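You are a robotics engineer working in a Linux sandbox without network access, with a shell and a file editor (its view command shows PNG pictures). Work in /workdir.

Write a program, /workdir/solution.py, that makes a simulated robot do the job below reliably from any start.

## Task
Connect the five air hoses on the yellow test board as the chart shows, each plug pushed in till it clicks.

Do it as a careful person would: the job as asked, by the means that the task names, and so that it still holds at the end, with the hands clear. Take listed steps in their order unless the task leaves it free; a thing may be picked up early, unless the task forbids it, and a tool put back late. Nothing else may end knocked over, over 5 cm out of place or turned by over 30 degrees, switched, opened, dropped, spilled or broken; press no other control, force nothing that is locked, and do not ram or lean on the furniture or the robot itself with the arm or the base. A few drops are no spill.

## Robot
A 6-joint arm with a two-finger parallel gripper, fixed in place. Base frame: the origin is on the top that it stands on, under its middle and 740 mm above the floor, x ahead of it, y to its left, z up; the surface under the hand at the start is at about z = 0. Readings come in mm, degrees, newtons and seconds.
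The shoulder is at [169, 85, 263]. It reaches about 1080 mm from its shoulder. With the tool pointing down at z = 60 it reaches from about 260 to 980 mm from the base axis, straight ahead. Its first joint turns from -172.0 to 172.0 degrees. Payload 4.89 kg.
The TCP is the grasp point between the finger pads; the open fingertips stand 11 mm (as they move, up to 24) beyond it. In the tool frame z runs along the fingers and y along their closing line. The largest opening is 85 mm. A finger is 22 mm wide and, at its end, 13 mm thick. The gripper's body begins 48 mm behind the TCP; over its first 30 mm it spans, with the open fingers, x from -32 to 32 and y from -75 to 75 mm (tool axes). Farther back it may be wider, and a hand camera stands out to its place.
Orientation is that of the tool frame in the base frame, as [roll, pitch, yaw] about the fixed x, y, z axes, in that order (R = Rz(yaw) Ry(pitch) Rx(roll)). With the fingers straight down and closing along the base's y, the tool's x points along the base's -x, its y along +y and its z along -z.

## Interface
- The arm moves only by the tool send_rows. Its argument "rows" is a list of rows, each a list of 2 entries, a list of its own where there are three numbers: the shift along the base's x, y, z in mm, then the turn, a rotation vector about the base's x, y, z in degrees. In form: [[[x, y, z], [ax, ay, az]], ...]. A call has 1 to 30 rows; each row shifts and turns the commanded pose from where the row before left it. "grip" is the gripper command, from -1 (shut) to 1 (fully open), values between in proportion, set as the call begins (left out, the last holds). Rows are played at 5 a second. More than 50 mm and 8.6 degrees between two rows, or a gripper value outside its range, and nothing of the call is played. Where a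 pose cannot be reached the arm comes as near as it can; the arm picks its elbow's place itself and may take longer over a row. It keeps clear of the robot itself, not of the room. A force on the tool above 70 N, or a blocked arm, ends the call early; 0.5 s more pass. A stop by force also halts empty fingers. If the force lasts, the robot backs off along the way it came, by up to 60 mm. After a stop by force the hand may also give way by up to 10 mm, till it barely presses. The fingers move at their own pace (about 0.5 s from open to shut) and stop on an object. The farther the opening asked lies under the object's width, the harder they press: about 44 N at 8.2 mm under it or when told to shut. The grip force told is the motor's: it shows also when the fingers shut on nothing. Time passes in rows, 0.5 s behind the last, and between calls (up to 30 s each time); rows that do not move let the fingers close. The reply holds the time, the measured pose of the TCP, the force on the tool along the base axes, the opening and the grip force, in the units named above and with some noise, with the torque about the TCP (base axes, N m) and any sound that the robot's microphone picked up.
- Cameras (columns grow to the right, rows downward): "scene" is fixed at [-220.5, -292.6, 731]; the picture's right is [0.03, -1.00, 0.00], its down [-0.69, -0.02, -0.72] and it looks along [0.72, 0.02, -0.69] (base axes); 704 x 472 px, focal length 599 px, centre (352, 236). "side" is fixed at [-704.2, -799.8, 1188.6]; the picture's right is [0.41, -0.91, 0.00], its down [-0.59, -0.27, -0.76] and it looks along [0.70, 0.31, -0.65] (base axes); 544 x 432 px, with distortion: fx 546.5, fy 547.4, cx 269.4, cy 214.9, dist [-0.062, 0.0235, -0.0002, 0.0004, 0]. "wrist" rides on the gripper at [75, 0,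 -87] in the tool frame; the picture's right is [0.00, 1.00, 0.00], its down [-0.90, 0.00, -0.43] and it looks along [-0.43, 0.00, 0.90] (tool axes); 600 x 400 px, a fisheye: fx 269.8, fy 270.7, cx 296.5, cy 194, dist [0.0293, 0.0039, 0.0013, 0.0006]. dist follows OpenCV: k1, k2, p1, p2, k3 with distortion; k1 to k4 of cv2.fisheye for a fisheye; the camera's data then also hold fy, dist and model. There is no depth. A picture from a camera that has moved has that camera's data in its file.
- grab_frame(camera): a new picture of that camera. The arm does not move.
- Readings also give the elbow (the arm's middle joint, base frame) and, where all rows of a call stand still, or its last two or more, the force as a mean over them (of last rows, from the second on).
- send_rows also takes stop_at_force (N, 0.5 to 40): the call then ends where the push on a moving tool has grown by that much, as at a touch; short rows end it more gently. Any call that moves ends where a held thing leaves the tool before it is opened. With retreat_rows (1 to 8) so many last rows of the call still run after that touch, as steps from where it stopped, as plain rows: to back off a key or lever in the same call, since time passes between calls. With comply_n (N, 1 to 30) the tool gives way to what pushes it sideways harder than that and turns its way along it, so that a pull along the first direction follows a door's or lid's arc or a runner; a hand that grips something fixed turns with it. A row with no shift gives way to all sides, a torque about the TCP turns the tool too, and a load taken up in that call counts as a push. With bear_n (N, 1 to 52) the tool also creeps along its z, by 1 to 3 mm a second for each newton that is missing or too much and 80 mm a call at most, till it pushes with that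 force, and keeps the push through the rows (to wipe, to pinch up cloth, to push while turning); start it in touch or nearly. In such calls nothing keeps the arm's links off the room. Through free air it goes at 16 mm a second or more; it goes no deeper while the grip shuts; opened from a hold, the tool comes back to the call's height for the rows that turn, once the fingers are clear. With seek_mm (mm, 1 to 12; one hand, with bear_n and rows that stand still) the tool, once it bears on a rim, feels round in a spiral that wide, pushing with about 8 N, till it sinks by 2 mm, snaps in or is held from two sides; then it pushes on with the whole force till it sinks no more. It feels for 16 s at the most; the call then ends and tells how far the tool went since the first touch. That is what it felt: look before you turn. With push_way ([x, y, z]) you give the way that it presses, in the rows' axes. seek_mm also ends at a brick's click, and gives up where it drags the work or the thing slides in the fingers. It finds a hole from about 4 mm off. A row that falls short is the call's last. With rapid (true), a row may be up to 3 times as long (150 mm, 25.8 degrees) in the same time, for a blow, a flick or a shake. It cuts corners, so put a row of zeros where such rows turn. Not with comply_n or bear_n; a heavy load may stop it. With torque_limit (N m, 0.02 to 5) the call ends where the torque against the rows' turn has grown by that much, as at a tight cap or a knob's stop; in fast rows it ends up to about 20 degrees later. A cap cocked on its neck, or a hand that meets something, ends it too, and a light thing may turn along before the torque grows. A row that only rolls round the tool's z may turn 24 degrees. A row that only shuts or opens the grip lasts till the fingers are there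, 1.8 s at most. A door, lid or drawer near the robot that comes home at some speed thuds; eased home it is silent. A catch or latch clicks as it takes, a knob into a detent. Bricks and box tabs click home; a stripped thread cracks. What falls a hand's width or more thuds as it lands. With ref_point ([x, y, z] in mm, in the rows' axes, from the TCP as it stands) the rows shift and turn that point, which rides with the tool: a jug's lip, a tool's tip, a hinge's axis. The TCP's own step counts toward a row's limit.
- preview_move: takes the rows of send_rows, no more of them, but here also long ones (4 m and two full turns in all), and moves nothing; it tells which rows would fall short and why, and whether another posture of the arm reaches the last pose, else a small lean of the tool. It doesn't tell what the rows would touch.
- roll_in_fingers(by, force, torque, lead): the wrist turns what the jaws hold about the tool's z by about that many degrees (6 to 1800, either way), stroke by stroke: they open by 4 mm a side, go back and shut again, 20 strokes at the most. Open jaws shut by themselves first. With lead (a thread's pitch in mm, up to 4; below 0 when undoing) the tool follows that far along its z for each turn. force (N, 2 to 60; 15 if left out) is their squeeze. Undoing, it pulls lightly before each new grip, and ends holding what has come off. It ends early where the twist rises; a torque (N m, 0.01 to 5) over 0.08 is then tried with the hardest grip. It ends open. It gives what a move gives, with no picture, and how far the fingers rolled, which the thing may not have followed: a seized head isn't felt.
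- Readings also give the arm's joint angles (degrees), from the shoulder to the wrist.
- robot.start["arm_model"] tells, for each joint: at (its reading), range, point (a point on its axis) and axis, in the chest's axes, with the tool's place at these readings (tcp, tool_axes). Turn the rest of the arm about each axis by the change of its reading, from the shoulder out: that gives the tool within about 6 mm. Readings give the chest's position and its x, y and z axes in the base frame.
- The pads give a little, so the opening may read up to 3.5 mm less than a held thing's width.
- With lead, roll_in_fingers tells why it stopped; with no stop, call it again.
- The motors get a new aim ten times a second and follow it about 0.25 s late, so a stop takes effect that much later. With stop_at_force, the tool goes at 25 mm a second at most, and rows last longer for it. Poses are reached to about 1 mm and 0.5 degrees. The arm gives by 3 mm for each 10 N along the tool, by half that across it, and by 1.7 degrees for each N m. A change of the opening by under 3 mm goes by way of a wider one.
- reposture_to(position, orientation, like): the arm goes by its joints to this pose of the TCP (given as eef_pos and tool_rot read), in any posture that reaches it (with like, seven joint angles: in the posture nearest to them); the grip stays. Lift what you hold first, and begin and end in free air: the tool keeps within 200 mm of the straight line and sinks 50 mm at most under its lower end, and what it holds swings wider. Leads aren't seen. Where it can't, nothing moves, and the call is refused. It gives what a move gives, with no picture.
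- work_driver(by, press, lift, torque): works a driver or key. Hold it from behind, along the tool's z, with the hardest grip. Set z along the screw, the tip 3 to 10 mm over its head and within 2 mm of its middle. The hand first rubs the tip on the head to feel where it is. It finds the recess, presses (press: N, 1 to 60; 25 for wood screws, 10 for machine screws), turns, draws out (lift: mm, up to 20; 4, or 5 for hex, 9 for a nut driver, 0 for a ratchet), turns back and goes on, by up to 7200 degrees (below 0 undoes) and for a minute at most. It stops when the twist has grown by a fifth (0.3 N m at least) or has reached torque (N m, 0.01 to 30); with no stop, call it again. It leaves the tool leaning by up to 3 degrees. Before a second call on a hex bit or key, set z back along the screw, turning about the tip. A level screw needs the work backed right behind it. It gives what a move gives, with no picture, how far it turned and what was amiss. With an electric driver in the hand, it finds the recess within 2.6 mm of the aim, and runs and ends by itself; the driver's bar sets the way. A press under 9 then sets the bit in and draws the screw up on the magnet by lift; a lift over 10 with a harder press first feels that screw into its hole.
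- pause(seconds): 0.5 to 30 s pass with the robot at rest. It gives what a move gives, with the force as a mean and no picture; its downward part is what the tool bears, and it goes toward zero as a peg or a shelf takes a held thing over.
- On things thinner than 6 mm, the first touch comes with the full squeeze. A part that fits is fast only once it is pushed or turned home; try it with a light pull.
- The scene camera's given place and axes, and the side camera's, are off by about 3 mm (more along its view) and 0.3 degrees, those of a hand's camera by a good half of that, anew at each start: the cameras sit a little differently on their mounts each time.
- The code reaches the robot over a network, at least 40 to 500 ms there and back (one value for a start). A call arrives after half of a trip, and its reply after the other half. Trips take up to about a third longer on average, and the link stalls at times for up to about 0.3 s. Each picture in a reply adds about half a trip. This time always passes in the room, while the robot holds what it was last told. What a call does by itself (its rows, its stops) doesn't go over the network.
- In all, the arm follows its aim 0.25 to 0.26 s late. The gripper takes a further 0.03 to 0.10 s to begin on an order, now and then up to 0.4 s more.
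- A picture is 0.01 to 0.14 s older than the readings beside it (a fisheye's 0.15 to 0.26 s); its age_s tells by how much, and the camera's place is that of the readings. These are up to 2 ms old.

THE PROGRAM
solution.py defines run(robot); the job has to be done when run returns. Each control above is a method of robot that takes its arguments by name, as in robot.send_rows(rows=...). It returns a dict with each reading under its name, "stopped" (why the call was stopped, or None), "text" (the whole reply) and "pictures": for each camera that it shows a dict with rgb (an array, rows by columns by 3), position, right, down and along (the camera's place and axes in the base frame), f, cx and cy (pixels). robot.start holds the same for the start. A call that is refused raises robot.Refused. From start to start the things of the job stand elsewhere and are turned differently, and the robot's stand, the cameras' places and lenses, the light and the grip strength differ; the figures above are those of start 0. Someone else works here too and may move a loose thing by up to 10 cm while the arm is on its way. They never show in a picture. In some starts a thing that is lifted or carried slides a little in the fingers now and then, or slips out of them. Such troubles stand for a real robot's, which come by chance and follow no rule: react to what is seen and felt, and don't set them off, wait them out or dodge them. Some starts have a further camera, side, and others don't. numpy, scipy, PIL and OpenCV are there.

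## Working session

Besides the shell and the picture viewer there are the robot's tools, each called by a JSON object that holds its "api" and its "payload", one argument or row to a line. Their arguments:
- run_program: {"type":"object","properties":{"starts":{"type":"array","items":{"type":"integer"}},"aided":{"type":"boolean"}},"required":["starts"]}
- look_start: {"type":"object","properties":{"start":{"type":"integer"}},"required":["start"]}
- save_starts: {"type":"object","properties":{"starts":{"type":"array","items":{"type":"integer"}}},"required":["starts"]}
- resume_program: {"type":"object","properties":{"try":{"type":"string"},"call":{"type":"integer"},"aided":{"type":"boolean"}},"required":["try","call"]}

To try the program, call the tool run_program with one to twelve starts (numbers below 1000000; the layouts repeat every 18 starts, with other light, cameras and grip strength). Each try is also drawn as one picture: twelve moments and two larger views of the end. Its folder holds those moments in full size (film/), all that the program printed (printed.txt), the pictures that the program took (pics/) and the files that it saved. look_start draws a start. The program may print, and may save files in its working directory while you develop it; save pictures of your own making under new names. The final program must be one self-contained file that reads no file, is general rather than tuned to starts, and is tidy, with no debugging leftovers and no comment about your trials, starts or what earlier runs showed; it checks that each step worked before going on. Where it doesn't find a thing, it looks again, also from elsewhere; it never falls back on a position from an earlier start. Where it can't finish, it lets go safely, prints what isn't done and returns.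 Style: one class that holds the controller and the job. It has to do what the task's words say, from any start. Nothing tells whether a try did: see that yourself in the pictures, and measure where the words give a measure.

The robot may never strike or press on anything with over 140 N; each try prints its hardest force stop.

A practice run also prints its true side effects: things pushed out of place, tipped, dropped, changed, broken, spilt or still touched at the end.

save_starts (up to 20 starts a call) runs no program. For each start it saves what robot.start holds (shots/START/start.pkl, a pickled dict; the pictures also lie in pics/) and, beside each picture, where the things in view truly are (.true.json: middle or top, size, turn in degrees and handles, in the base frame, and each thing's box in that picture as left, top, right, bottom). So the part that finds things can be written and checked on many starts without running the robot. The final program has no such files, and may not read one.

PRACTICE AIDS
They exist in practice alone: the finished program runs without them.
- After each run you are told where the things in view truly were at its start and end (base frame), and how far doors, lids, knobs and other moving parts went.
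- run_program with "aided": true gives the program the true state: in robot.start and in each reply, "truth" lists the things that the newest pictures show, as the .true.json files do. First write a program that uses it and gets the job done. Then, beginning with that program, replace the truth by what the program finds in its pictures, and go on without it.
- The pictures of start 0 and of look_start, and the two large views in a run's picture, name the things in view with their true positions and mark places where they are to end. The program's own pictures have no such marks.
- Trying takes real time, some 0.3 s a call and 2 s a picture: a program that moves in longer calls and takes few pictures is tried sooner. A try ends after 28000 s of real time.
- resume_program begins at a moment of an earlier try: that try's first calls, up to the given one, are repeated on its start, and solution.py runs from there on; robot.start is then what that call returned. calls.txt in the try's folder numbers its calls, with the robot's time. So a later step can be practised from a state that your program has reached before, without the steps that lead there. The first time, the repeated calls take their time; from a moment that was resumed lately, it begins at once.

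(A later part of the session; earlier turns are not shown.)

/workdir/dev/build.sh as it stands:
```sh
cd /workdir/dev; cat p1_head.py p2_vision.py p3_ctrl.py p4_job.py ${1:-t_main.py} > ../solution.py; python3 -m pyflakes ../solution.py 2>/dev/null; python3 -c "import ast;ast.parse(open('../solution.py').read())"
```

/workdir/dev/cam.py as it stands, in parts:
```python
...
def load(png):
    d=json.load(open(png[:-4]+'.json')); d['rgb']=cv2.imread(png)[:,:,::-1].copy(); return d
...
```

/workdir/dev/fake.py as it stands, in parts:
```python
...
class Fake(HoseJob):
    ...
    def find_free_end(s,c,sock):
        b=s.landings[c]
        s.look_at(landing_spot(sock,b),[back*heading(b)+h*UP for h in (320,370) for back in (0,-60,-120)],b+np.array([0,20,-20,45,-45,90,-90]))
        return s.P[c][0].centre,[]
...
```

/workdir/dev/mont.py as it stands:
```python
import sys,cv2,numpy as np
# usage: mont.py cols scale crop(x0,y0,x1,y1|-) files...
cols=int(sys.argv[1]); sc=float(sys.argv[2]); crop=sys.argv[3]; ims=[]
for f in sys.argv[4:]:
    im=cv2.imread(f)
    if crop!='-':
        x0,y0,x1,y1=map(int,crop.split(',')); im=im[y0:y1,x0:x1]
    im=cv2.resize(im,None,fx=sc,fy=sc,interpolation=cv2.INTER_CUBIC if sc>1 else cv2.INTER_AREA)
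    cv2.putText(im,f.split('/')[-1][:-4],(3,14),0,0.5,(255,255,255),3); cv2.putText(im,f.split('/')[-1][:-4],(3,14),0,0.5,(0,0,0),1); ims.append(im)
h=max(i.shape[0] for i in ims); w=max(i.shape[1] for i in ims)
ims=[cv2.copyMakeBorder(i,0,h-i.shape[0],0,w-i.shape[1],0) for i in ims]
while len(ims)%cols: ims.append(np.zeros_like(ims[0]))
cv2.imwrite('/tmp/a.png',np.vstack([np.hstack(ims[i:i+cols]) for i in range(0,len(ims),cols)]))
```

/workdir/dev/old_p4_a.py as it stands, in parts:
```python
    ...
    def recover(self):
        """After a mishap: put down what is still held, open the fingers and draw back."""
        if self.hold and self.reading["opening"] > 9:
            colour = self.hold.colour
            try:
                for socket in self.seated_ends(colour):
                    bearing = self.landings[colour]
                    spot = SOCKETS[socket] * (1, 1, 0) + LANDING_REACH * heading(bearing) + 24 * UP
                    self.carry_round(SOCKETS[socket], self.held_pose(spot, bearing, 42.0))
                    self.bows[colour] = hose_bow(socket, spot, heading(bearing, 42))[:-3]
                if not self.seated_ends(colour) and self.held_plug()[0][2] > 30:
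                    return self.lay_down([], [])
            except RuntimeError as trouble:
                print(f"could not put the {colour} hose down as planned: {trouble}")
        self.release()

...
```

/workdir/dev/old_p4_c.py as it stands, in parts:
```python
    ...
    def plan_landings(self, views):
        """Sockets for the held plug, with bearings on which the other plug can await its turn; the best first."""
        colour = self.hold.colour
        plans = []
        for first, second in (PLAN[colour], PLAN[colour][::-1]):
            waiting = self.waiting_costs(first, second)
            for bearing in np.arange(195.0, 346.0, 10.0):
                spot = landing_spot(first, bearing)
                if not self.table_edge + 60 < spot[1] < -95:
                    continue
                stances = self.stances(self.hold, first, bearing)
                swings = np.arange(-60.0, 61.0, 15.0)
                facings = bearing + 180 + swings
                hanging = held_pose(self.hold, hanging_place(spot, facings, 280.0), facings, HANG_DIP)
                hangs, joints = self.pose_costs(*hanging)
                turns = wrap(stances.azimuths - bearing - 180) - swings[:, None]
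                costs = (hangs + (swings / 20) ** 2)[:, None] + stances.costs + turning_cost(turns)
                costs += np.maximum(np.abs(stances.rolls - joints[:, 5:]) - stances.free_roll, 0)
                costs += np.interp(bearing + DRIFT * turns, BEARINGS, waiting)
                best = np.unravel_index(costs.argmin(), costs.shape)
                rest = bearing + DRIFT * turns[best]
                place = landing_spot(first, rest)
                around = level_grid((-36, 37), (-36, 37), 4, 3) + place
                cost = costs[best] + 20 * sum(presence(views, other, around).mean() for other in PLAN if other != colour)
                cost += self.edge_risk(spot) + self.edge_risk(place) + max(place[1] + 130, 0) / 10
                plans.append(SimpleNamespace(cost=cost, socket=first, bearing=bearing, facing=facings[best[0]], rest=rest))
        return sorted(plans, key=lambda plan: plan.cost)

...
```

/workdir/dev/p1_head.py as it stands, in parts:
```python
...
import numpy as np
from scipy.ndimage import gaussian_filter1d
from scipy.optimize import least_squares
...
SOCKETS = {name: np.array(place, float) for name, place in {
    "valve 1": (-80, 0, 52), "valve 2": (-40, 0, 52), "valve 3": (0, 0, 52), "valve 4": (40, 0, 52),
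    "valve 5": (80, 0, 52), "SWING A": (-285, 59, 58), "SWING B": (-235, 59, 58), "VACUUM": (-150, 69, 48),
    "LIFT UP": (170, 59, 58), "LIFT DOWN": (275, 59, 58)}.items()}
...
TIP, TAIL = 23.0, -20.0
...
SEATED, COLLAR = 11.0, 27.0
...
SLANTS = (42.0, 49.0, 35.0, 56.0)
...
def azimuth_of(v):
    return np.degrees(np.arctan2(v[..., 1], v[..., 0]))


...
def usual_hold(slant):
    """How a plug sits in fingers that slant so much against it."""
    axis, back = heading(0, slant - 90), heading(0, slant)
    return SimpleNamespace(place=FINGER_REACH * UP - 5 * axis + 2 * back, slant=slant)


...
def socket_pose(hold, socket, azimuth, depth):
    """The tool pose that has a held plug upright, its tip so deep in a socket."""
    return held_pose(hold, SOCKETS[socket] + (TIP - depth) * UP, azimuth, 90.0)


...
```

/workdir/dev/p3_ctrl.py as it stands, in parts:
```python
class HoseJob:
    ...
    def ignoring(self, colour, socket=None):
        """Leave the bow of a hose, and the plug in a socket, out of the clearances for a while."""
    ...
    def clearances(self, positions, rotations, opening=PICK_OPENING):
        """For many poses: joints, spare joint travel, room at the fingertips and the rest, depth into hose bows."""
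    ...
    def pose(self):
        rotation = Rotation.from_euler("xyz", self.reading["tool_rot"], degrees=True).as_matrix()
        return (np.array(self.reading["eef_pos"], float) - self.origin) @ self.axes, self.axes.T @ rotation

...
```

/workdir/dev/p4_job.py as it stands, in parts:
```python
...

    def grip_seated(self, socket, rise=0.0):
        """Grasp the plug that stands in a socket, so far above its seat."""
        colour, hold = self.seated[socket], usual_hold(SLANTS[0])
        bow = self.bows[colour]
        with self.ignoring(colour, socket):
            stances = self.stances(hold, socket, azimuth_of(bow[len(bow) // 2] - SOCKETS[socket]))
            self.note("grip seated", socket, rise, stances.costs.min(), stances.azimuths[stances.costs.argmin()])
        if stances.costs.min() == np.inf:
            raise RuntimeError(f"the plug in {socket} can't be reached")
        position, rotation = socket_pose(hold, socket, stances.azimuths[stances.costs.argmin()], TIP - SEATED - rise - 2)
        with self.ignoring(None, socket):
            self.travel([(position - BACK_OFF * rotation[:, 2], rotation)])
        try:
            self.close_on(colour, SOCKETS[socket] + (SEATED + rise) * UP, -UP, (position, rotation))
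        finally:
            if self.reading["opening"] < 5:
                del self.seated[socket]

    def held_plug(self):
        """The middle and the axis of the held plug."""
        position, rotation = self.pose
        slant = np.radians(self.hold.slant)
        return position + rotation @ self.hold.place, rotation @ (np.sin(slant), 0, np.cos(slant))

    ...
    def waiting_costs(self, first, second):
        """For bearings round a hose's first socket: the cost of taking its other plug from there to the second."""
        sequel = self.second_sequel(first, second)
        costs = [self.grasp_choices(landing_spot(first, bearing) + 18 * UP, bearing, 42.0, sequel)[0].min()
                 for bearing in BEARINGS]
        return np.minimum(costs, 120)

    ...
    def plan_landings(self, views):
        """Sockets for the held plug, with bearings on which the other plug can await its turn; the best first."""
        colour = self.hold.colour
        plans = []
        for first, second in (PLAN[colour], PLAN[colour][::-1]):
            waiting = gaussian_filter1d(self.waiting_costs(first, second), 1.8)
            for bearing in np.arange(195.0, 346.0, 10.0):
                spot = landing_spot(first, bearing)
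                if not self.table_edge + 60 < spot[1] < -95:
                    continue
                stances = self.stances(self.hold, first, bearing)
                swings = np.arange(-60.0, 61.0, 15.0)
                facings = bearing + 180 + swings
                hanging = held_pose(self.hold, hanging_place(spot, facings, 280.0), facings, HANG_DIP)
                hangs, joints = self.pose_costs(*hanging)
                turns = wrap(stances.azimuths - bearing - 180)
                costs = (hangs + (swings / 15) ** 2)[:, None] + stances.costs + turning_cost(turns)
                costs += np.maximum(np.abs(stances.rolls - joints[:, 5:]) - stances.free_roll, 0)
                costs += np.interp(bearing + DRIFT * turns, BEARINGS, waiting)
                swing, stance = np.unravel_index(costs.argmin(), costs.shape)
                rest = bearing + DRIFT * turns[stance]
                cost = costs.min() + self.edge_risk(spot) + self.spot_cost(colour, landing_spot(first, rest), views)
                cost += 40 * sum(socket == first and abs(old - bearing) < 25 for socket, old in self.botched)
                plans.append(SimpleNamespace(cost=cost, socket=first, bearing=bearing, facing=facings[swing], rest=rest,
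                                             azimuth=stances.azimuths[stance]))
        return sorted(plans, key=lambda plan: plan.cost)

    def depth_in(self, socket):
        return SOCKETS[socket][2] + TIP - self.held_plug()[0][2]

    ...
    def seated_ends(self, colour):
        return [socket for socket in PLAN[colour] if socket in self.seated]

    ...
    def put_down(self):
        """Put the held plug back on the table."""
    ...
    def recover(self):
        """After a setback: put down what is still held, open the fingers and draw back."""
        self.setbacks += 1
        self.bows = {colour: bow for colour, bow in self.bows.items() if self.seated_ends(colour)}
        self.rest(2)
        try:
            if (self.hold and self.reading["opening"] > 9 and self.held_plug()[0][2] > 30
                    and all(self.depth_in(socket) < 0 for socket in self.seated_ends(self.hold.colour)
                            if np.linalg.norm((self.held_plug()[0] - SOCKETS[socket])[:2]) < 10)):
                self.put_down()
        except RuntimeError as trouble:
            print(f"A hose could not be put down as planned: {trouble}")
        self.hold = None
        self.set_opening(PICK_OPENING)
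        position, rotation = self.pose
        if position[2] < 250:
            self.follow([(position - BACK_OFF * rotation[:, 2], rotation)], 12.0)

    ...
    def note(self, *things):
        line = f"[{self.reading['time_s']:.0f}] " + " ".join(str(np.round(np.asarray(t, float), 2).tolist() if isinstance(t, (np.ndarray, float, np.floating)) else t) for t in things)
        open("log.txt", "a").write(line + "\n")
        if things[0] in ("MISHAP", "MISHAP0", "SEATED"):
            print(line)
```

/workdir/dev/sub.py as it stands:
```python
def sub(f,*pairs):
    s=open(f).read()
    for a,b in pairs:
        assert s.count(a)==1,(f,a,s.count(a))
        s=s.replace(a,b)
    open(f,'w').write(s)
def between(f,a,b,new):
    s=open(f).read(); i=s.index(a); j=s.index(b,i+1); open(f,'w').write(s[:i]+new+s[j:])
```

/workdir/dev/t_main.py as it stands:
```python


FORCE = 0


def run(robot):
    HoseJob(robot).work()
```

```bash
cd /workdir/dev; cat > /tmp/e2.py <<'E'
import sys; sys.path.insert(0,'/workdir/dev')
from sub import *
f='p4_job.py'
between(f,"    def grip_seated(","        with self.ignoring(None, socket):",'''    def grip_seated(self, socket, rise=0.0):
        """Grasp the plug that stands in a socket, so far above its seat."""
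        colour = self.seated[socket]
        trailing = azimuth_of(self.bows[colour][10] - SOCKETS[socket])
        with self.ignoring(colour, socket):
            choices = [(cost + abs(slant - SLANTS[0]) / 3, slant, azimuth) for slant in SLANTS
                       for stances in [self.stances(usual_hold(slant), socket, trailing)]
                       for cost, azimuth in zip(stances.costs, stances.azimuths)]
        cost, slant, azimuth = min(choices)
        self.note("grip seated", socket, rise, cost, slant, azimuth)
        if cost == np.inf:
            raise RuntimeError(f"the plug in {socket} can't be reached")
        position, rotation = socket_pose(usual_hold(slant), socket, azimuth, TIP - SEATED - rise - 2)
''')
sub(f,("""            if (self.hold and self.reading["opening"] > 9 and self.held_plug()[0][2] > 30
                    and all(self.depth_in(socket) < 0 for socket in self.seated_ends(self.hold.colour)
                            if np.linalg.norm((self.held_plug()[0] - SOCKETS[socket])[:2]) < 10)):
                self.put_down()
""","""            if self.hold and self.reading["opening"] > 9:
                centre = self.held_plug()[0]
                if centre[2] > 30 and all(np.linalg.norm(centre - SOCKETS[socket]) > 22 for socket in self.seated):
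                    self.put_down()
"""),
("""            waiting = gaussian_filter1d(self.waiting_costs(first, second), 1.8)
""","""            waiting = self.waiting_costs(first, second)
            after_sweep = minimum_filter1d(gaussian_filter1d(waiting, 1.2), 11) + 35
            waiting = gaussian_filter1d(np.minimum(waiting, after_sweep), 1.8)
"""))
sub('p1_head.py',("import gaussian_filter1d","import gaussian_filter1d, minimum_filter1d"))
sub('t_main.py',("FORCE = 0","FORCE = 100"))
E
python3 /tmp/e2.py && sh build.sh && (PRESS=1 python3 fake.py 0 0 2>&1 | grep  "landing\|MISHAP\|grip s\|SEATED" | cut -c1-170 > /tmp/f1 &  PRESS=1 python3 fake.py 0 4 2>&1 | grep  "landing\|MISHAP\|grip s\|SEATED" | cut -c1-170 >/tmp/f2; wait); cat /tmp/f1 /tmp/f2 | grep -v "press again"
```

```text
0[24] landing 4.1 valve 3 235.0 -14.3
0[132] landing 3.3 valve 4 225.0 -11.7
0[245] landing 9.5 valve 5 225.0 -10.4
0[363] landing 35.8 valve 1 315.0 22.1
0[491] landing 71.4 valve 2 305.0 33.8
0[545] MISHAP0 sweep orange 341.0 309.0 8.5 50.0 300.0 0.0
0[624] grip seated valve 3 1.5 4.5 42.0 270.0
0[639] grip seated VACUUM 1.5 34.8 42.0 265.0
0[647] MISHAP BAD 17.1 0.6 0.2
0[650] MISHAP BAD 17.1 0.6 0.0
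0[653] grip seated valve 4 1.5 4.5 42.0 270.0
0[668] grip seated LIFT UP 1.5 4.6 49.0 285.0
0[683] grip seated valve 5 1.5 0.7 42.0 295.0
0[696] grip seated LIFT DOWN 1.5 0.3 42.0 280.0
0[710] grip seated valve 1 1.5 0.7 42.0 245.0
0[726] grip seated SWING A 1.5 132.8 35.0 360.0
0[748] grip seated valve 2 1.5 4.5 42.0 270.0
0[771] grip seated SWING B 1.5 12.8 42.0 260.0
0[799] SEATED 10 True setbacks 0 e 3:4 e 4:3 e 5:9 e 1:36 e 2:71
4[25] landing 3.4 valve 3 315.0 11.7
4[136] landing 39.9 valve 4 205.0 -15.6
4[252] landing 42.2 valve 5 205.0 -19.5
4[367] landing 6.8 valve 1 305.0 23.4
4[474] landing 41.3 valve 2 315.0 31.2
4[570] grip seated valve 3 1.5 4.5 42.0 270.0
4[584] grip seated VACUUM 1.5 34.8 42.0 265.0
4[593] MISHAP BAD 30.6 0.6 0.1
4[596] MISHAP BAD 30.6 0.6 0.0
4[599] grip seated valve 4 1.5 4.5 42.0 270.0
4[614] grip seated LIFT UP 1.5 5.4 42.0 285.0
4[628] grip seated valve 5 1.5 0.7 42.0 295.0
4[642] grip seated LIFT DOWN 1.5 5.7 42.0 260.0
4[656] grip seated valve 1 1.5 0.7 42.0 245.0
4[672] grip seated SWING A 1.5 0.4 42.0 255.0
4[686] grip seated valve 2 1.5 4.5 42.0 270.0
4[700] grip seated SWING B 1.5 3.8 42.0 275.0
4[727] SEATED 10 True setbacks 0 e 3:3 e 4:40 e 5:42 e 1:7 e 2:41
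```

{"api": "run_program", "payload": {
  "starts": [0,4],
  "aided": true
}}

```text
start 0: the program ran to its end; ended at 1057 s after 453 calls; force stops 0; side effects: none; picture: runs/018_start0/film.png
truly, at the start (base frame, mm): green air hose middle [437.0, -216.0, 5.0]; green hose plug middle [255.0, -161.0, 16.0], turned 158.0 degrees; green hose plug middle [625.0, -246.0, 7.0], turned 173.0 degrees; orange air hose middle [540.0, -345.0, 4.0]; orange hose plug middle [349.0, -357.0, 7.0], turned 179.0 degrees; orange hose plug middle [730.0, -332.0, 7.0], turned -179.0 degrees; yellow air hose middle [383.0, -312.0, 4.0]; yellow hose plug middle [192.0, -320.0, 7.0], turned 177.0 degrees; yellow hose plug middle [574.0, -309.0, 7.0], turned 176.0 degrees; red air hose middle [507.0, -226.0, 7.0]; red hose plug middle [331.0, -295.0, 7.0], turned 30.0 degrees; red hose plug middle [694.0, -194.0, 7.0], turned -178.0 degrees; blue air hose middle [467.0, -329.0, 4.0]; blue hose plug middle [276.0, -327.0, 7.0], turned -176.0 degrees; blue hose plug middle [658.0, -326.0, 7.0], turned 171.0 degrees
truly, at the end (base frame, mm): green air hose middle [304.0, -117.0, 126.0]; green hose plug middle [195.0, -70.0, 67.0], turned 45.0 degrees; green hose plug middle [400.0, -129.0, 61.0], turned -142.0 degrees; orange air hose middle [540.0, -351.0, 4.0]; orange hose plug middle [349.0, -361.0, 7.0], turned 175.0 degrees; orange hose plug middle [730.0, -334.0, 7.0], turned -176.0 degrees; yellow air hose middle [399.0, -92.0, 154.0]; yellow hose plug middle [480.0, -129.0, 61.0], turned 179.0 degrees; yellow hose plug middle [330.0, -60.0, 57.0], turned -105.0 degrees; red air hose middle [585.0, -95.0, 161.0]; red hose plug middle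 [520.0, -128.0, 61.0], turned -176.0 degrees; red hose plug middle [650.0, -70.0, 67.0], turned -72.0 degrees; blue air hose middle [204.0, -118.0, 53.0]; blue hose plug middle [110.0, -226.0, 12.0], turned -26.0 degrees; blue hose plug middle [352.0, -137.0, 18.0], turned 59.0 degrees; air plan chart middle [544.0, 121.0, 133.0], turned -11.0 degrees
[121] MISHAP0 sweep yellow 225.2 213.0 8.33 50.0 140.0 0.0
[219] MISHAP the fingers did not get the green plug
[321] MISHAP0 sweep red 233.37 213.0 8.33 50.0 140.0 0.0
[486] MISHAP0 sweep blue 205.75 219.0 8.39 50.0 120.0 0.0
[667] MISHAP the green hose can't be swept to a better spot
[677] MISHAP a move ended early (the arm fell short)
[682] MISHAP0 heard ['pop,', 'pop']
[701] MISHAP0 press again valve 5 0.0
[710] MISHAP the fingers did not get the blue plug
[787] MISHAP0 no click SWING A
[817] MISHAP0 no click SWING A
[848] MISHAP0 no click SWING A
[879] MISHAP0 no click SWING A
[882] MISHAP the plug did not click into SWING A
[969] MISHAP0 free end not at once 0
[988] MISHAP the blue hose can't be swept to a better spot
[997] MISHAP0 free end not at once 0
[1018] MISHAP the blue hose can't be swept to a better spot
[1026] MISHAP0 free end not at once 0
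[1047] MISHAP the blue hose can't be swept to a better spot
[1057] SEATED 7 False setbacks 8

start 4: the program ran to its end; ended at 1013 s after 398 calls; force stops 0; side effects: none; picture: runs/018_start4/film.png
truly, at the start (base frame, mm): green air hose middle [693.0, -5.0, 8.0]; green hose plug middle [507.0, 41.0, 7.0], turned 72.0 degrees; green hose plug middle [879.0, -46.0, 7.0], turned -101.0 degrees; orange air hose middle [840.0, -86.0, 4.0]; orange hose plug middle [655.0, -135.0, 7.0], turned -173.0 degrees; orange hose plug middle [1026.0, -44.0, 7.0], turned -174.0 degrees; yellow air hose middle [682.0, 15.0, 5.0]; yellow hose plug middle [493.0, -6.0, 7.0], turned 128.0 degrees; yellow hose plug middle [872.0, 18.0, 18.0], turned -131.0 degrees; red air hose middle [895.0, 135.0, 34.0]; red hose plug middle [998.0, 259.0, 12.0], turned -171.0 degrees; red hose plug middle [899.0, -34.0, 7.0], turned -72.0 degrees; blue air hose middle [694.0, -83.0, 6.0]; blue hose plug middle [506.0, -59.0, 7.0], turned -168.0 degrees; blue hose plug middle [873.0, -144.0, 8.0], turned -29.0 degrees; air plan chart middle [812.0, 381.0, 133.0], turned -5.0 degrees
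truly, at the end (base frame, mm): green air hose middle [565.0, 142.0, 89.0]; green hose plug middle [651.0, 121.0, 61.0], turned 120.0 degrees; green hose plug middle [446.0, 180.0, 67.0], turned 176.0 degrees; orange air hose middle [603.0, 130.0, 145.0]; orange hose plug middle [495.0, 180.0, 67.0], turned 11.0 degrees; orange hose plug middle [690.0, 121.0, 61.0], turned -112.0 degrees; yellow air hose middle [660.0, 145.0, 143.0]; yellow hose plug middle [580.0, 190.0, 57.0], turned 85.0 degrees; yellow hose plug middle [730.0, 122.0, 61.0], turned -172.0 degrees; red air hose middle [836.0, 151.0, 162.0]; red hose plug middle [900.0, 179.0, 68.0], turned 108.0 degrees; red hose plug middle [770.0, 121.0, 61.0], turned 155.0 degrees; blue air hose middle [906.0, 152.0, 154.0]; blue hose plug middle [811.0, 121.0, 61.0], turned 127.0 degrees; blue hose plug middle [1005.0, 180.0, 67.0], turned -11.0 degrees; air plan chart middle [812.0, 381.0, 133.0], turned -5.0 degrees
[144] MISHAP0 heard ['thud']
[175] MISHAP0 sweep red 319.35 303.0 8.33 50.0 20.0 0.0
[364] MISHAP0 sweep blue 208.41 225.0 8.33 50.0 220.0 0.0
[538] MISHAP0 sweep yellow 314.01 327.0 8.33 50.0 20.0 0.0
[724] MISHAP0 sweep green 310.43 327.0 8.33 50.0 20.0 0.0
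[917] MISHAP0 sweep orange 348.35 327.0 28.78 110.0 340.0 -20.0
[1013] SEATED 10 True setbacks 0
```

```bash
cd /workdir/dev; grep -v "steer\|lean\| press \|grasps" ../runs/018_start0/log.txt | cut -c1-180 | sed -n 2,140p
```

```text
[35] CHOSE yellow  []
[52]  plug [-286.3, -191.4, 7.9] [181.0, -1.0, 7.0] [0.14, 0.12, 0.11] 0.36 1.0 true off [-1.4, 0.2, -0.8, 1.6, -1.1]
[52] grasp 2.04 {}
[59] hold 14.0 44.1 [-5.04, 0.0, 21.66] 41.9
[59] landing 4.29 valve 3 225.0 -11.7
[83]  plug [0.0, 1.1, 92.3] [-0.0, 90.0, 0.0] [14.0] -1.92 0.64 true off [-1.3, -0.5, 0.4, -0.0, -0.0]
[92] feel 1 True 0.24
[96] push True 0.42 [-0.3, -0.37] [0.1, 0.1, 0.2] []
[100] seek  it sank and bears again, or is h 10.82 [0.43, -0.56] ['snap']
[114] landed [38.29, -38.98, 18.0] 225.2 259.98
[121]  plug [-181.9, -180.6, 17.8] [251.0, 48.0, 0.0] [0.14, 0.14] 0.52 1.0 true off [-1.5, 0.7, 0.1, 3.0, -0.8]
[121] dear 8.97 -71.76 {'blue': 8}
[121] MISHAP0 sweep yellow 225.2 213.0 8.33 50.0 140.0 0.0
[139] landed [-38.83, 39.8, 18.0] 201.82 281.23
[149]  plug [-259.8, -103.0, 15.4] [210.0, 38.0, -8.0] [0.13, 0.13, 0.11] 0.49 1.0 true off [-1.6, 0.1, 0.4, -1.7, 1.5]
[149] grasp 5.47 {}
[156] hold 13.7 43.7 [-1.96, -0.0, 19.73] 34.91
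[166]  plug [-150.2, 69.5, 88.5] [-105.0, 90.0, 0.0] [13.7] -2.2 0.87 true off [-1.1, 0.5, -0.2, -0.8, -2.9]
[175] feel 1 True 0.03
[179] push True 1.5 [0.48, -0.62] [0.2, 1.6, 0.3] []
[183] seek  it sank and bears again, or is h 11.02 [0.3, -0.51] ['snap']
[198] CHOSE green  []
[213]  plug [-222.9, -32.5, 17.2] [158.0, -7.0, 5.0] [0.12, 0.14, 0.12] -1.25 1.0 true off [-1.1, 0.8, -1.2, 1.2, -4.5]
[213] grasp 3.99 {}
[218] touch [-1.83, 0.77, -4.45]
[219] closed 25.6 [-1.02, 1.68, -5.92]
[219] MISHAP the fingers did not get the green plug
[236] CHOSE red  []
[250]  plug [-146.9, -165.2, 8.0] [209.0, -0.0, 2.0] [0.12, 0.11, 0.11] 0.46 1.0 true off [-0.5, 0.4, -0.9, -1.2, -3.4]
[250] grasp 4.21 {}
[257] hold 14.3 43.6 [-4.16, 0.0, 21.74] 41.5
[257] landing 3.32 valve 4 225.0 -11.7
[280]  plug [40.6, -1.1, 93.9] [0.0, 90.0, 0.0] [14.2] -0.52 0.71 true off [0.3, -0.3, 0.7, 0.0, -0.0]
[290] feel 1 True -0.05
[293] push True -0.06 [-0.02, -0.11] [0.3, -0.3, -0.7] []
[299] seek  it sank and bears again, or is h 10.87 [0.84, -0.61] ['snap']
[313] landed [86.29, -36.35, 18.0] 233.37 226.59
[321]  plug [-96.7, -183.2, 19.9] [280.0, 55.0, 21.0] [0.14, 0.12] 0.46 1.0 true off [-0.3, 0.0, 0.0, -0.0, -0.0]
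[321] dear 2.25 -72.41 {}
[321] MISHAP0 sweep red 233.37 213.0 8.33 50.0 140.0 0.0
[341] landed [-26.38, 2.94, 18.0] 209.63 286.01
[351]  plug [-207.4, -139.2, 14.3] [218.0, 37.0, -10.0] [0.12, 0.15, 0.1] 0.51 1.0 true off [-1.7, 1.0, 0.4, 1.4, 2.2]
[351] grasp 0.47 {}
[357] hold 13.8 43.4 [-1.75, 0.0, 19.34] 41.61
[370]  plug [171.9, 57.3, 99.5] [-75.0, 90.0, 0.0] [13.8] -1.52 0.85 true off [-1.1, 0.3, 0.6, -1.1, 4.2]
[379] feel 1 True 1.22
[383] push True 1.75 [-0.05, -0.25] [4.2, 1.2, -0.1] []
[387] seek  it sank and bears again, or is h 11.04 [0.87, -0.6] ['snap']
[403] CHOSE blue  []
[416]  plug [-201.8, -200.2, 7.2] [177.0, -1.0, 5.0] [0.13, 0.12, 0.12] 0.18 1.0 true off [-0.8, 0.4, -0.1, 0.5, -1.1]
[416] grasp 2.04 {}
[423] hold 14.1 43.5 [-4.05, -0.0, 21.91] 42.2
[423] landing 9.41 valve 5 225.0 -10.4
[447]  plug [79.7, -1.1, 93.3] [5.0, 90.0, 0.0] [14.1] -1.17 0.35 true off [-0.3, -0.3, 0.7, 0.0, -0.0]
[456] feel 1 True 0.22
[460] push True 1.76 [-0.18, -0.42] [-2.2, -0.2, -0.1] []
[464] seek  it sank and bears again, or is h 11.88 [0.07, -0.69] ['snap']
[478] landed [-40.92, 25.5, 18.0] 205.75 287.62
[486]  plug [-177.0, -122.5, 14.8] [212.0, 38.0, -6.0] [0.11, 0.12] 0.24 1.0 true off [-1.4, 0.6, 0.0, -0.1, -0.0]
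[486] dear 0.27 -72.73 {}
[486] MISHAP0 sweep blue 205.75 219.0 8.39 50.0 120.0 0.0
[506] landed [-12.72, -21.17, 18.0] 220.68 288.33
[517]  plug [-137.4, -185.4, 14.3] [232.0, 36.0, -13.0] [0.1, 0.13, 0.1] 0.27 1.0 true off [-1.1, 1.2, 0.9, 3.1, 3.1]
[517] grasp 0.27 {}
[524] hold 14.0 44.2 [-2.38, -0.0, 18.28] 41.98
[537]  plug [276.0, 57.9, 100.4] [-80.0, 90.0, 0.0] [14.0] -1.04 0.83 true off [-1.3, -0.0, 2.0, -0.4, 2.2]
[546] feel 1 True 1.8
[550] push True 0.42 [-0.81, -0.05] [-0.2, -0.5, -0.3] []
[554] seek  it sank and bears again, or is h 11.0 [0.23, -0.63] ['snap']
[570] CHOSE green  []
[589]  plug [142.5, -117.3, 8.2] [354.0, -1.0, -2.0] [0.12, 0.09, 0.11] 0.1 1.0 true off [0.4, 0.4, -1.1, 2.9, -1.4]
[589] grasp 8.2 {}
[596] hold 14.0 43.7 [-5.07, -0.0, 21.81] 48.7
[596] landing 35.74 valve 1 315.0 22.1
[623]  plug [-79.7, -1.0, 92.5] [-135.0, 90.0, 0.0] [14.0] -0.23 0.85 true off [-0.2, -0.3, 0.9, 0.0, -0.0]
[633] feel 1 True 0.79
[637] push True 1.19 [0.27, -0.23] [0.4, -1.1, -0.7] []
[642] seek  it sank and bears again, or is h 11.23 [0.02, -1.08] ['snap']
[651] landed [25.88, 45.4, 18.0] 347.93 276.1
[667]  plug [188.3, -55.5, 15.1] [335.0, 44.0, 16.0] [0.14, 0.15] -0.52 1.0 true off [-1.9, 0.8, 0.6, 2.9, 3.4]
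[667] dear 32.81 -45.42 {}
[667] MISHAP the green hose can't be swept to a better spot
[677] MISHAP a move ended early (the arm fell short)
[682] MISHAP0 heard ['pop,', 'pop']
[701] inspect valve 3 [[-0.4, 0.9], [-0.0, 0.9]]
[701] inspect VACUUM [[-0.3, 0.9]]
[701] inspect valve 4 [[0.5, 0.9], [0.7, 0.9], [-0.0, 0.9]]
[701] inspect LIFT UP [[0.1, 0.9], [-0.1, 0.9]]
[701] inspect valve 5 [[5.4, 0.4], [5.0, -0.1]]
[701] inspect LIFT DOWN [[5.0, -0.1]]
[701] inspect valve 1 [[-0.1, 0.9], [-0.3, 0.9], [-0.3, 0.9]]
[701] grip seated valve 5 0.0 28.49 42.0 300.0
[710] closed 0.0 [-1.23, -1.75, -4.49]
[710] MISHAP the fingers did not get the blue plug
[726] landed [25.59, -1.18, 18.0] 348.76 290.3
[737]  plug [202.3, -55.9, 13.4] [339.0, 37.0, 18.0] [0.17, 0.15, 0.15] -0.39 1.0 true off [-1.0, 1.4, 0.8, 2.2, 2.6]
[737] grasp 39.42 {}
[744] hold 15.3 44.0 [-6.91, -0.0, 25.71] 48.79
[758]  plug [-286.3, 59.7, 100.5] [-45.0, 90.0, 0.0] [14.9] 0.28 0.9 true off [0.9, 0.9, 1.4, -5.2, 34.7]
[772] feel 1 True 9.84
[776] push True 1.16 [0.49, 0.5] [-0.6, -0.4, 1.8] []
[785] seek  it sank and bears again, or is h 5.24 [-0.02, -0.99] []
[787] MISHAP0 no click SWING A
[790]  plug [-285.0, 59.5, 99.5] [-45.0, 90.0, 0.0] [14.3] -0.46 0.84 true off [-0.1, 0.8, -7.5, -3.4, 30.7]
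[800] feel 1 True 0.65
[804] push True 3.15 [-0.41, -0.36] [-0.9, 0.5, 0.5] []
[815] seek  it sank and bears again, or is h 4.32 [-0.84, -0.45] []
[817] MISHAP0 no click SWING A
[820]  plug [-285.5, 58.6, 98.3] [-45.0, 90.0, 0.0] [14.2] -1.23 0.79 true off [-0.3, 0.4, -9.2, -3.3, 34.2]
[830] feel 1 True -0.06
[834] push True 2.77 [-0.91, 0.06] [0.3, -0.9, 1.4] []
[846] seek  it sank and bears again, or is h 4.88 [1.09, -0.47] []
[848] MISHAP0 no click SWING A
[852]  plug [-285.1, 59.4, 98.4] [-45.0, 90.0, 0.0] [14.2] -0.14 0.84 true off [-0.2, 1.0, -7.4, -2.5, 29.6]
[862] feel -1 True -1.78
[866] push True 3.1 [-0.27, 0.51] [-0.9, 0.1, 0.4] []
[877] seek  it sank and bears again, or is h 4.34 [-1.39, -0.16] []
[879] MISHAP0 no click SWING A
[882] MISHAP the plug did not click into SWING A
[884] put down 333.0
[905] landed [-55.72, 17.39, 18.0] 330.29 207.69
[918]  plug [99.1, -102.7, 8.5] [59.0, -0.0, -2.0] [0.16, 0.14, 0.09] 0.12 0.88 true off [-0.5, -0.5, -1.4, 1.4, -0.4]
[918] grasp 39.43 {'blue': 8}
[925] hold 14.3 44.1 [-5.0, 0.0, 22.04] 49.1
[937]  plug [-285.6, 60.7, 99.1] [-45.0, 90.0, 0.0] [14.3] -0.11 0.83 true off [0.4, -0.2, 0.1, 0.0, -0.0]
[947] feel 1 True -0.14
[951] push True 2.89 [-0.21, -0.35] [-0.8, -0.2, -0.3] []
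[954] seek  it sank and bears again, or is h 11.53 [0.21, -0.81] ['snap']
[969] MISHAP0 free end not at once 0
[988]  plug [-370.0, -94.2, 10.3] [259.0, 19.0, -20.0] [0.13, 0.14] 0.95 1.0 true off [0.1, 1.1, 2.8, 1.6, 6.3]
[988] dear inf 51.68 {}
[988] MISHAP the blue hose can't be swept to a better spot
[997] MISHAP0 free end not at once 0
[1018]  plug [-129.1, -6.5, 18.1] [333.0, 23.0, 13.0] [0.12, 0.12] -0.85 1.0 true off [-0.5, -1.1, 0.9, -3.7, 4.2]
[1018] dear inf 63.68 {}
[1018] MISHAP the blue hose can't be swept to a better spot
[1026] MISHAP0 free end not at once 0
[1047]  plug [-129.2, -6.8, 18.2] [332.0, 22.0, 13.0] [0.13, 0.13] -0.95 1.0 true off [-0.5, -0.8, 0.7, -2.8, 3.2]
[1047] dear inf 75.68 {}
```

View /workdir/runs/018_start0/film.png

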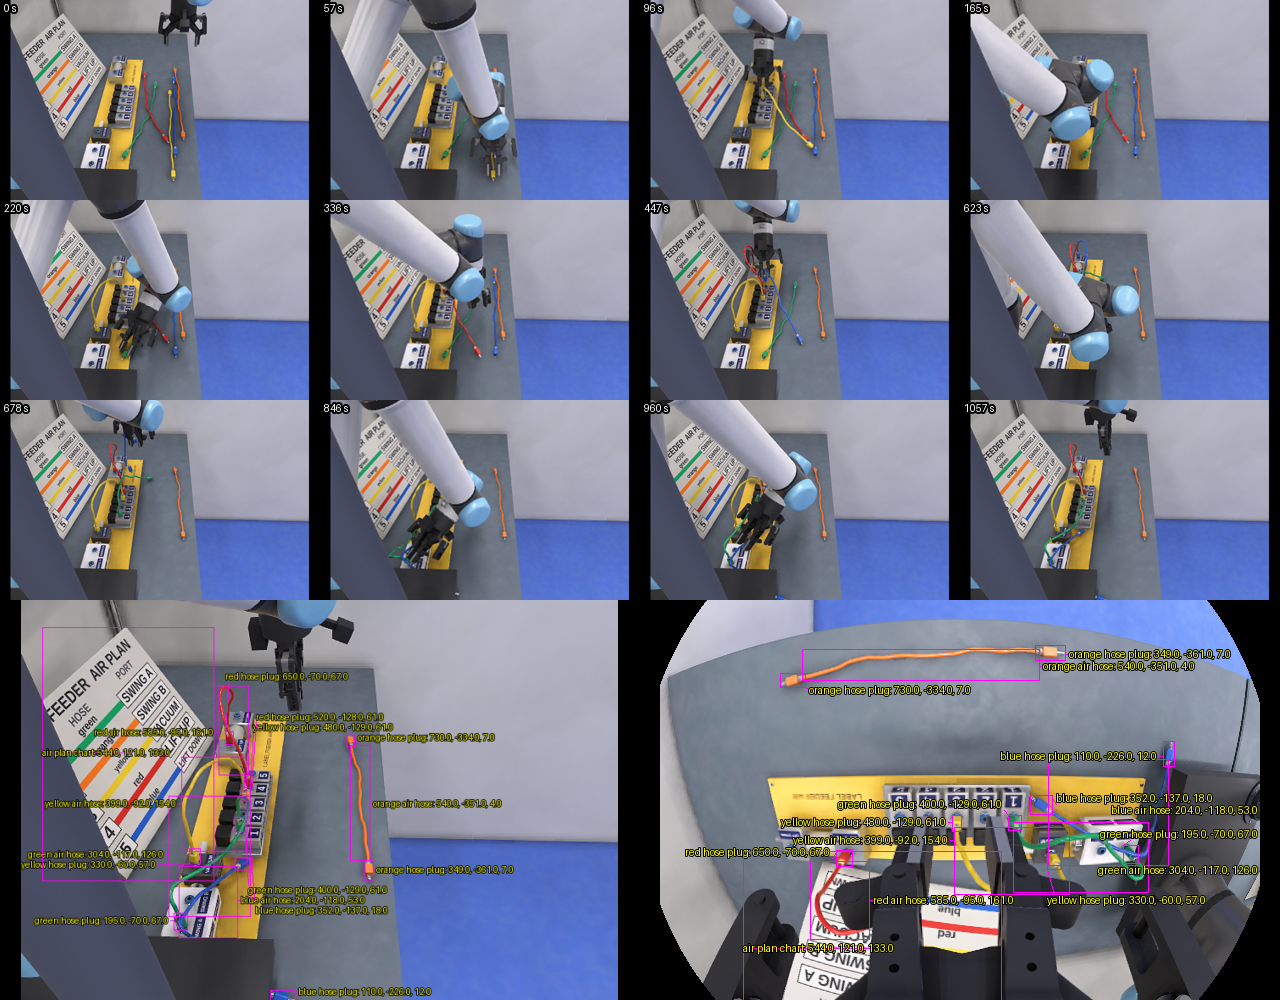

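```bash
cd /workdir/dev; grep -n " 6[5-8][0-9]\.[0-9] s" ../runs/018_start0/calls.txt; ls ../runs/018_start0/pics | grep png | sed -n '/^2[89]/p;/^30/p' | tr '\n' ' '; cat > /tmp/d3.py <<'E'
import sys; sys.path.insert(0,'/workdir/dev')
from fake import *
t,s=load(glob.glob('/workdir/runs/018_start0/k0667*')[0])
j=Fake(0,0,True); vars(j).update(s); j.reading=dict(s['reading'])
print(j.pose[0],azimuth_of(j.pose[1][:,0]),j.pose[1][:,2],j.reading['joint angles'], [v.position for v in t.views])
old=j.send
def send(rows,**o):
    for r in rows:
        old([r],**o); p,R=j.pose; room=j.clearances(p[None],R[None]); print(p.round(),round(azimuth_of(R[:,0])),R[:,2].round(2),np.round(j.reading['joint angles']),room.brush.round(),room.spare.round())
j.send=send
j.recover(); j.find_free_end('green','valve 1')
print(j.bows['blue'].round()[::3])
E
python3 /tmp/d3.py
```

```text
275:275 651.0 s send_rows
276:276 651.2 s grab_frame
277:277 661.2 s send_rows
278:278 664.2 s send_rows
279:279 664.4 s grab_frame
280:280 667.0 s send_rows
281:281 667.3 s grab_frame
282:282 670.4 s grab_frame
283:283 671.6 s send_rows
284:284 672.9 s send_rows
285:285 674.8 s send_rows
286:286 677.4 s send_rows
287:287 677.6 s grab_frame
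288:288 678.9 s send_rows
289:289 680.2 s send_rows
290:290 682.1 s send_rows
291:291 689.1 s send_rows
280_scene.png 282_wrist.png 284_wrist.png 286_wrist.png 288_wrist.png 291_wrist.png 293_wrist.png 295_wrist.png 305_scene.png 306_wrist.png [167.22 -47.22 114.32] 7.051411144309869 [-0.07 -0.15 -0.99] [-25.4, 31.7, 0.0, 102.3, 134.0, 99.8, 147.2] [array([ 221.38, -157.74,  198.94]), array([247.92, -22.49, 196.47])]
[167. -47. 114.] 7 [-0.07 -0.15 -0.99] [-25.  32.   0. 102. 134. 100. 147.] [0.] [28.]
[167. -47. 114.] 7 [-0.07 -0.15 -0.99] [-25.  32.   0. 102. 134. 100. 147.] [0.] [28.]
[167. -47. 114.] 7 [-0.07 -0.15 -0.99] [-25.  32.   0. 102. 134. 100. 147.] [0.] [28.]
[167. -47. 114.] 7 [-0.07 -0.15 -0.99] [-25.  32.   0. 102. 134. 100. 147.] [0.] [28.]
[167. -47. 114.] 7 [-0.07 -0.15 -0.99] [-25.  32.   0. 102. 134. 100. 147.] [0.] [28.]
[168. -46. 125.] 7 [-0.07 -0.15 -0.99] [-25.  31.   0. 102. 133. 100. 147.] [3.] [28.]
[169. -44. 136.] 7 [-0.07 -0.15 -0.99] [-25.  30.   0. 101. 131. 100. 148.] [9.] [27.]
[170. -42. 147.] 7 [-0.07 -0.15 -0.99] [-25.  29.   0. 101. 130. 100. 148.] [9.] [27.]
[170. -40. 158.] 7 [-0.07 -0.15 -0.99] [-25.  28.   0. 100. 128. 100. 148.] [5.] [27.]
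[171. -39. 169.] 7 [-0.07 -0.15 -0.99] [-25.  27.   0. 100. 127. 100. 148.] [9.] [27.]
[171. -39. 169.] 7 [-0.07 -0.15 -0.99] [-25.  27.   0. 100. 127. 100. 148.] [9.] [27.]
[161. -40. 181.] 3 [ 0.   -0.13 -0.99] [-26.  23.   0. 104. 131.  97. 151.] [3.] [24.]
[150. -42. 193.] -2 [ 0.08 -0.1  -0.99] [-28.  20.   0. 108. 135.  93. 154.] [0.] [21.]
[139. -43. 205.] -7 [ 0.16 -0.08 -0.98] [-31.  17.   0. 112. 139.  89. 157.] [0.] [18.]
[129. -45. 217.] -12 [ 0.24 -0.05 -0.97] [-33.  13.   0. 116. 142.  85. 159.] [0.] [16.]
[129. -45. 217.] -12 [ 0.24 -0.05 -0.97] [-33.  13.   0. 116. 142.  85. 159.] [0.] [16.]
[129. -45. 217.] -12 [ 0.24 -0.05 -0.97] [-33.  13.   0. 116. 142.  85. 159.] [0.] [16.]
[[ 80.   0.  83.]
 [ 89.   3. 136.]
 [113.  10. 174.]
 [146.  20. 196.]
 [184.  31. 202.]
 [221.  43. 193.]
 [251.  52. 167.]
 [271.  58. 126.]]
```

```bash
cd /workdir/runs/018_start0; ls pics | grep png | sed -n '/^2[67]/p' | tr '\n' ' '; python3 - <<'E'
import cv2,numpy as np,glob
F=sorted(glob.glob('pics/2[678]*.png')); print(F)
E
cd pics; python3 ../../../dev/mont.py 3 0.8 - $(ls 2[678]*.png | tail -11 | head -6)
```

```text
260_wrist.png 262_wrist.png 270_wrist.png ['pics/260_wrist.png', 'pics/262_wrist.png', 'pics/270_wrist.png', 'pics/280_scene.png', 'pics/282_wrist.png', 'pics/284_wrist.png', 'pics/286_wrist.png', 'pics/288_wrist.png']
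```

View /tmp/a.png

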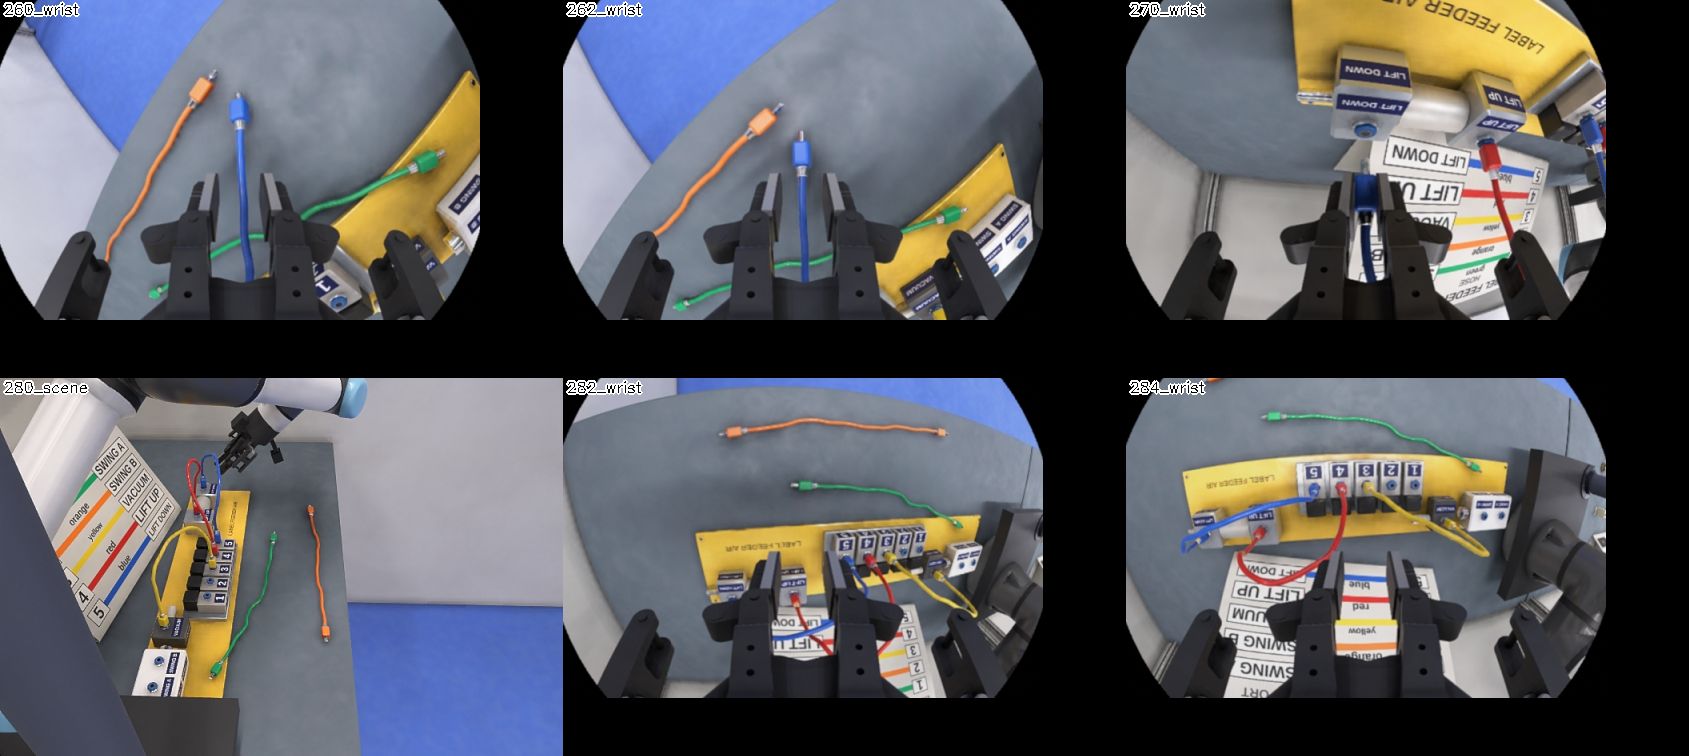

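```bash
cd /workdir/runs/018_start0/pics; ls *scene.png | tr '\n' ' '; ls *.png | sed -n '/^3[2-5]/p' | tr '\n' ' '; cat 280_scene.json | head -c 600
```

```text
000_scene.png 046_scene.png 105_scene.png 125_scene.png 154_scene.png 206_scene.png 230_scene.png 280_scene.png 305_scene.png 324_scene.png 329_scene.png 348_scene.png 411_scene.png 443_scene.png 459_scene.png 477_scene.png 495_scene.png 321_wrist.png 323_wrist.png 324_scene.png 329_scene.png 335_wrist.png 337_wrist.png 339_wrist.png 341_wrist.png 343_wrist.png 348_scene.png 354_wrist.png 356_wrist.png 358_wrist.png {"position": [-220.5, -292.6, 731.0], "right": [0.0319, -0.9995, 0.0], "down": [-0.6943, -0.0222, -0.7194], "along": [0.719, 0.023, -0.6946], "f": 598.6, "cx": 352.0, "cy": 236.0, "age_s": 0.071}
```

```bash
cd /workdir/runs/018_start0/pics; python3 - <<'E'
import cv2,numpy as np
a=[cv2.imread(f) for f in ('321_wrist.png','323_wrist.png')]
b=[cv2.resize(cv2.imread(f)[0:267,120:520],(600,400),interpolation=cv2.INTER_CUBIC) for f in ('324_scene.png','329_scene.png')]
cv2.imwrite('/tmp/a.png',np.vstack([np.hstack(a),np.hstack(b)]))
E
```

```text
(no output)
```

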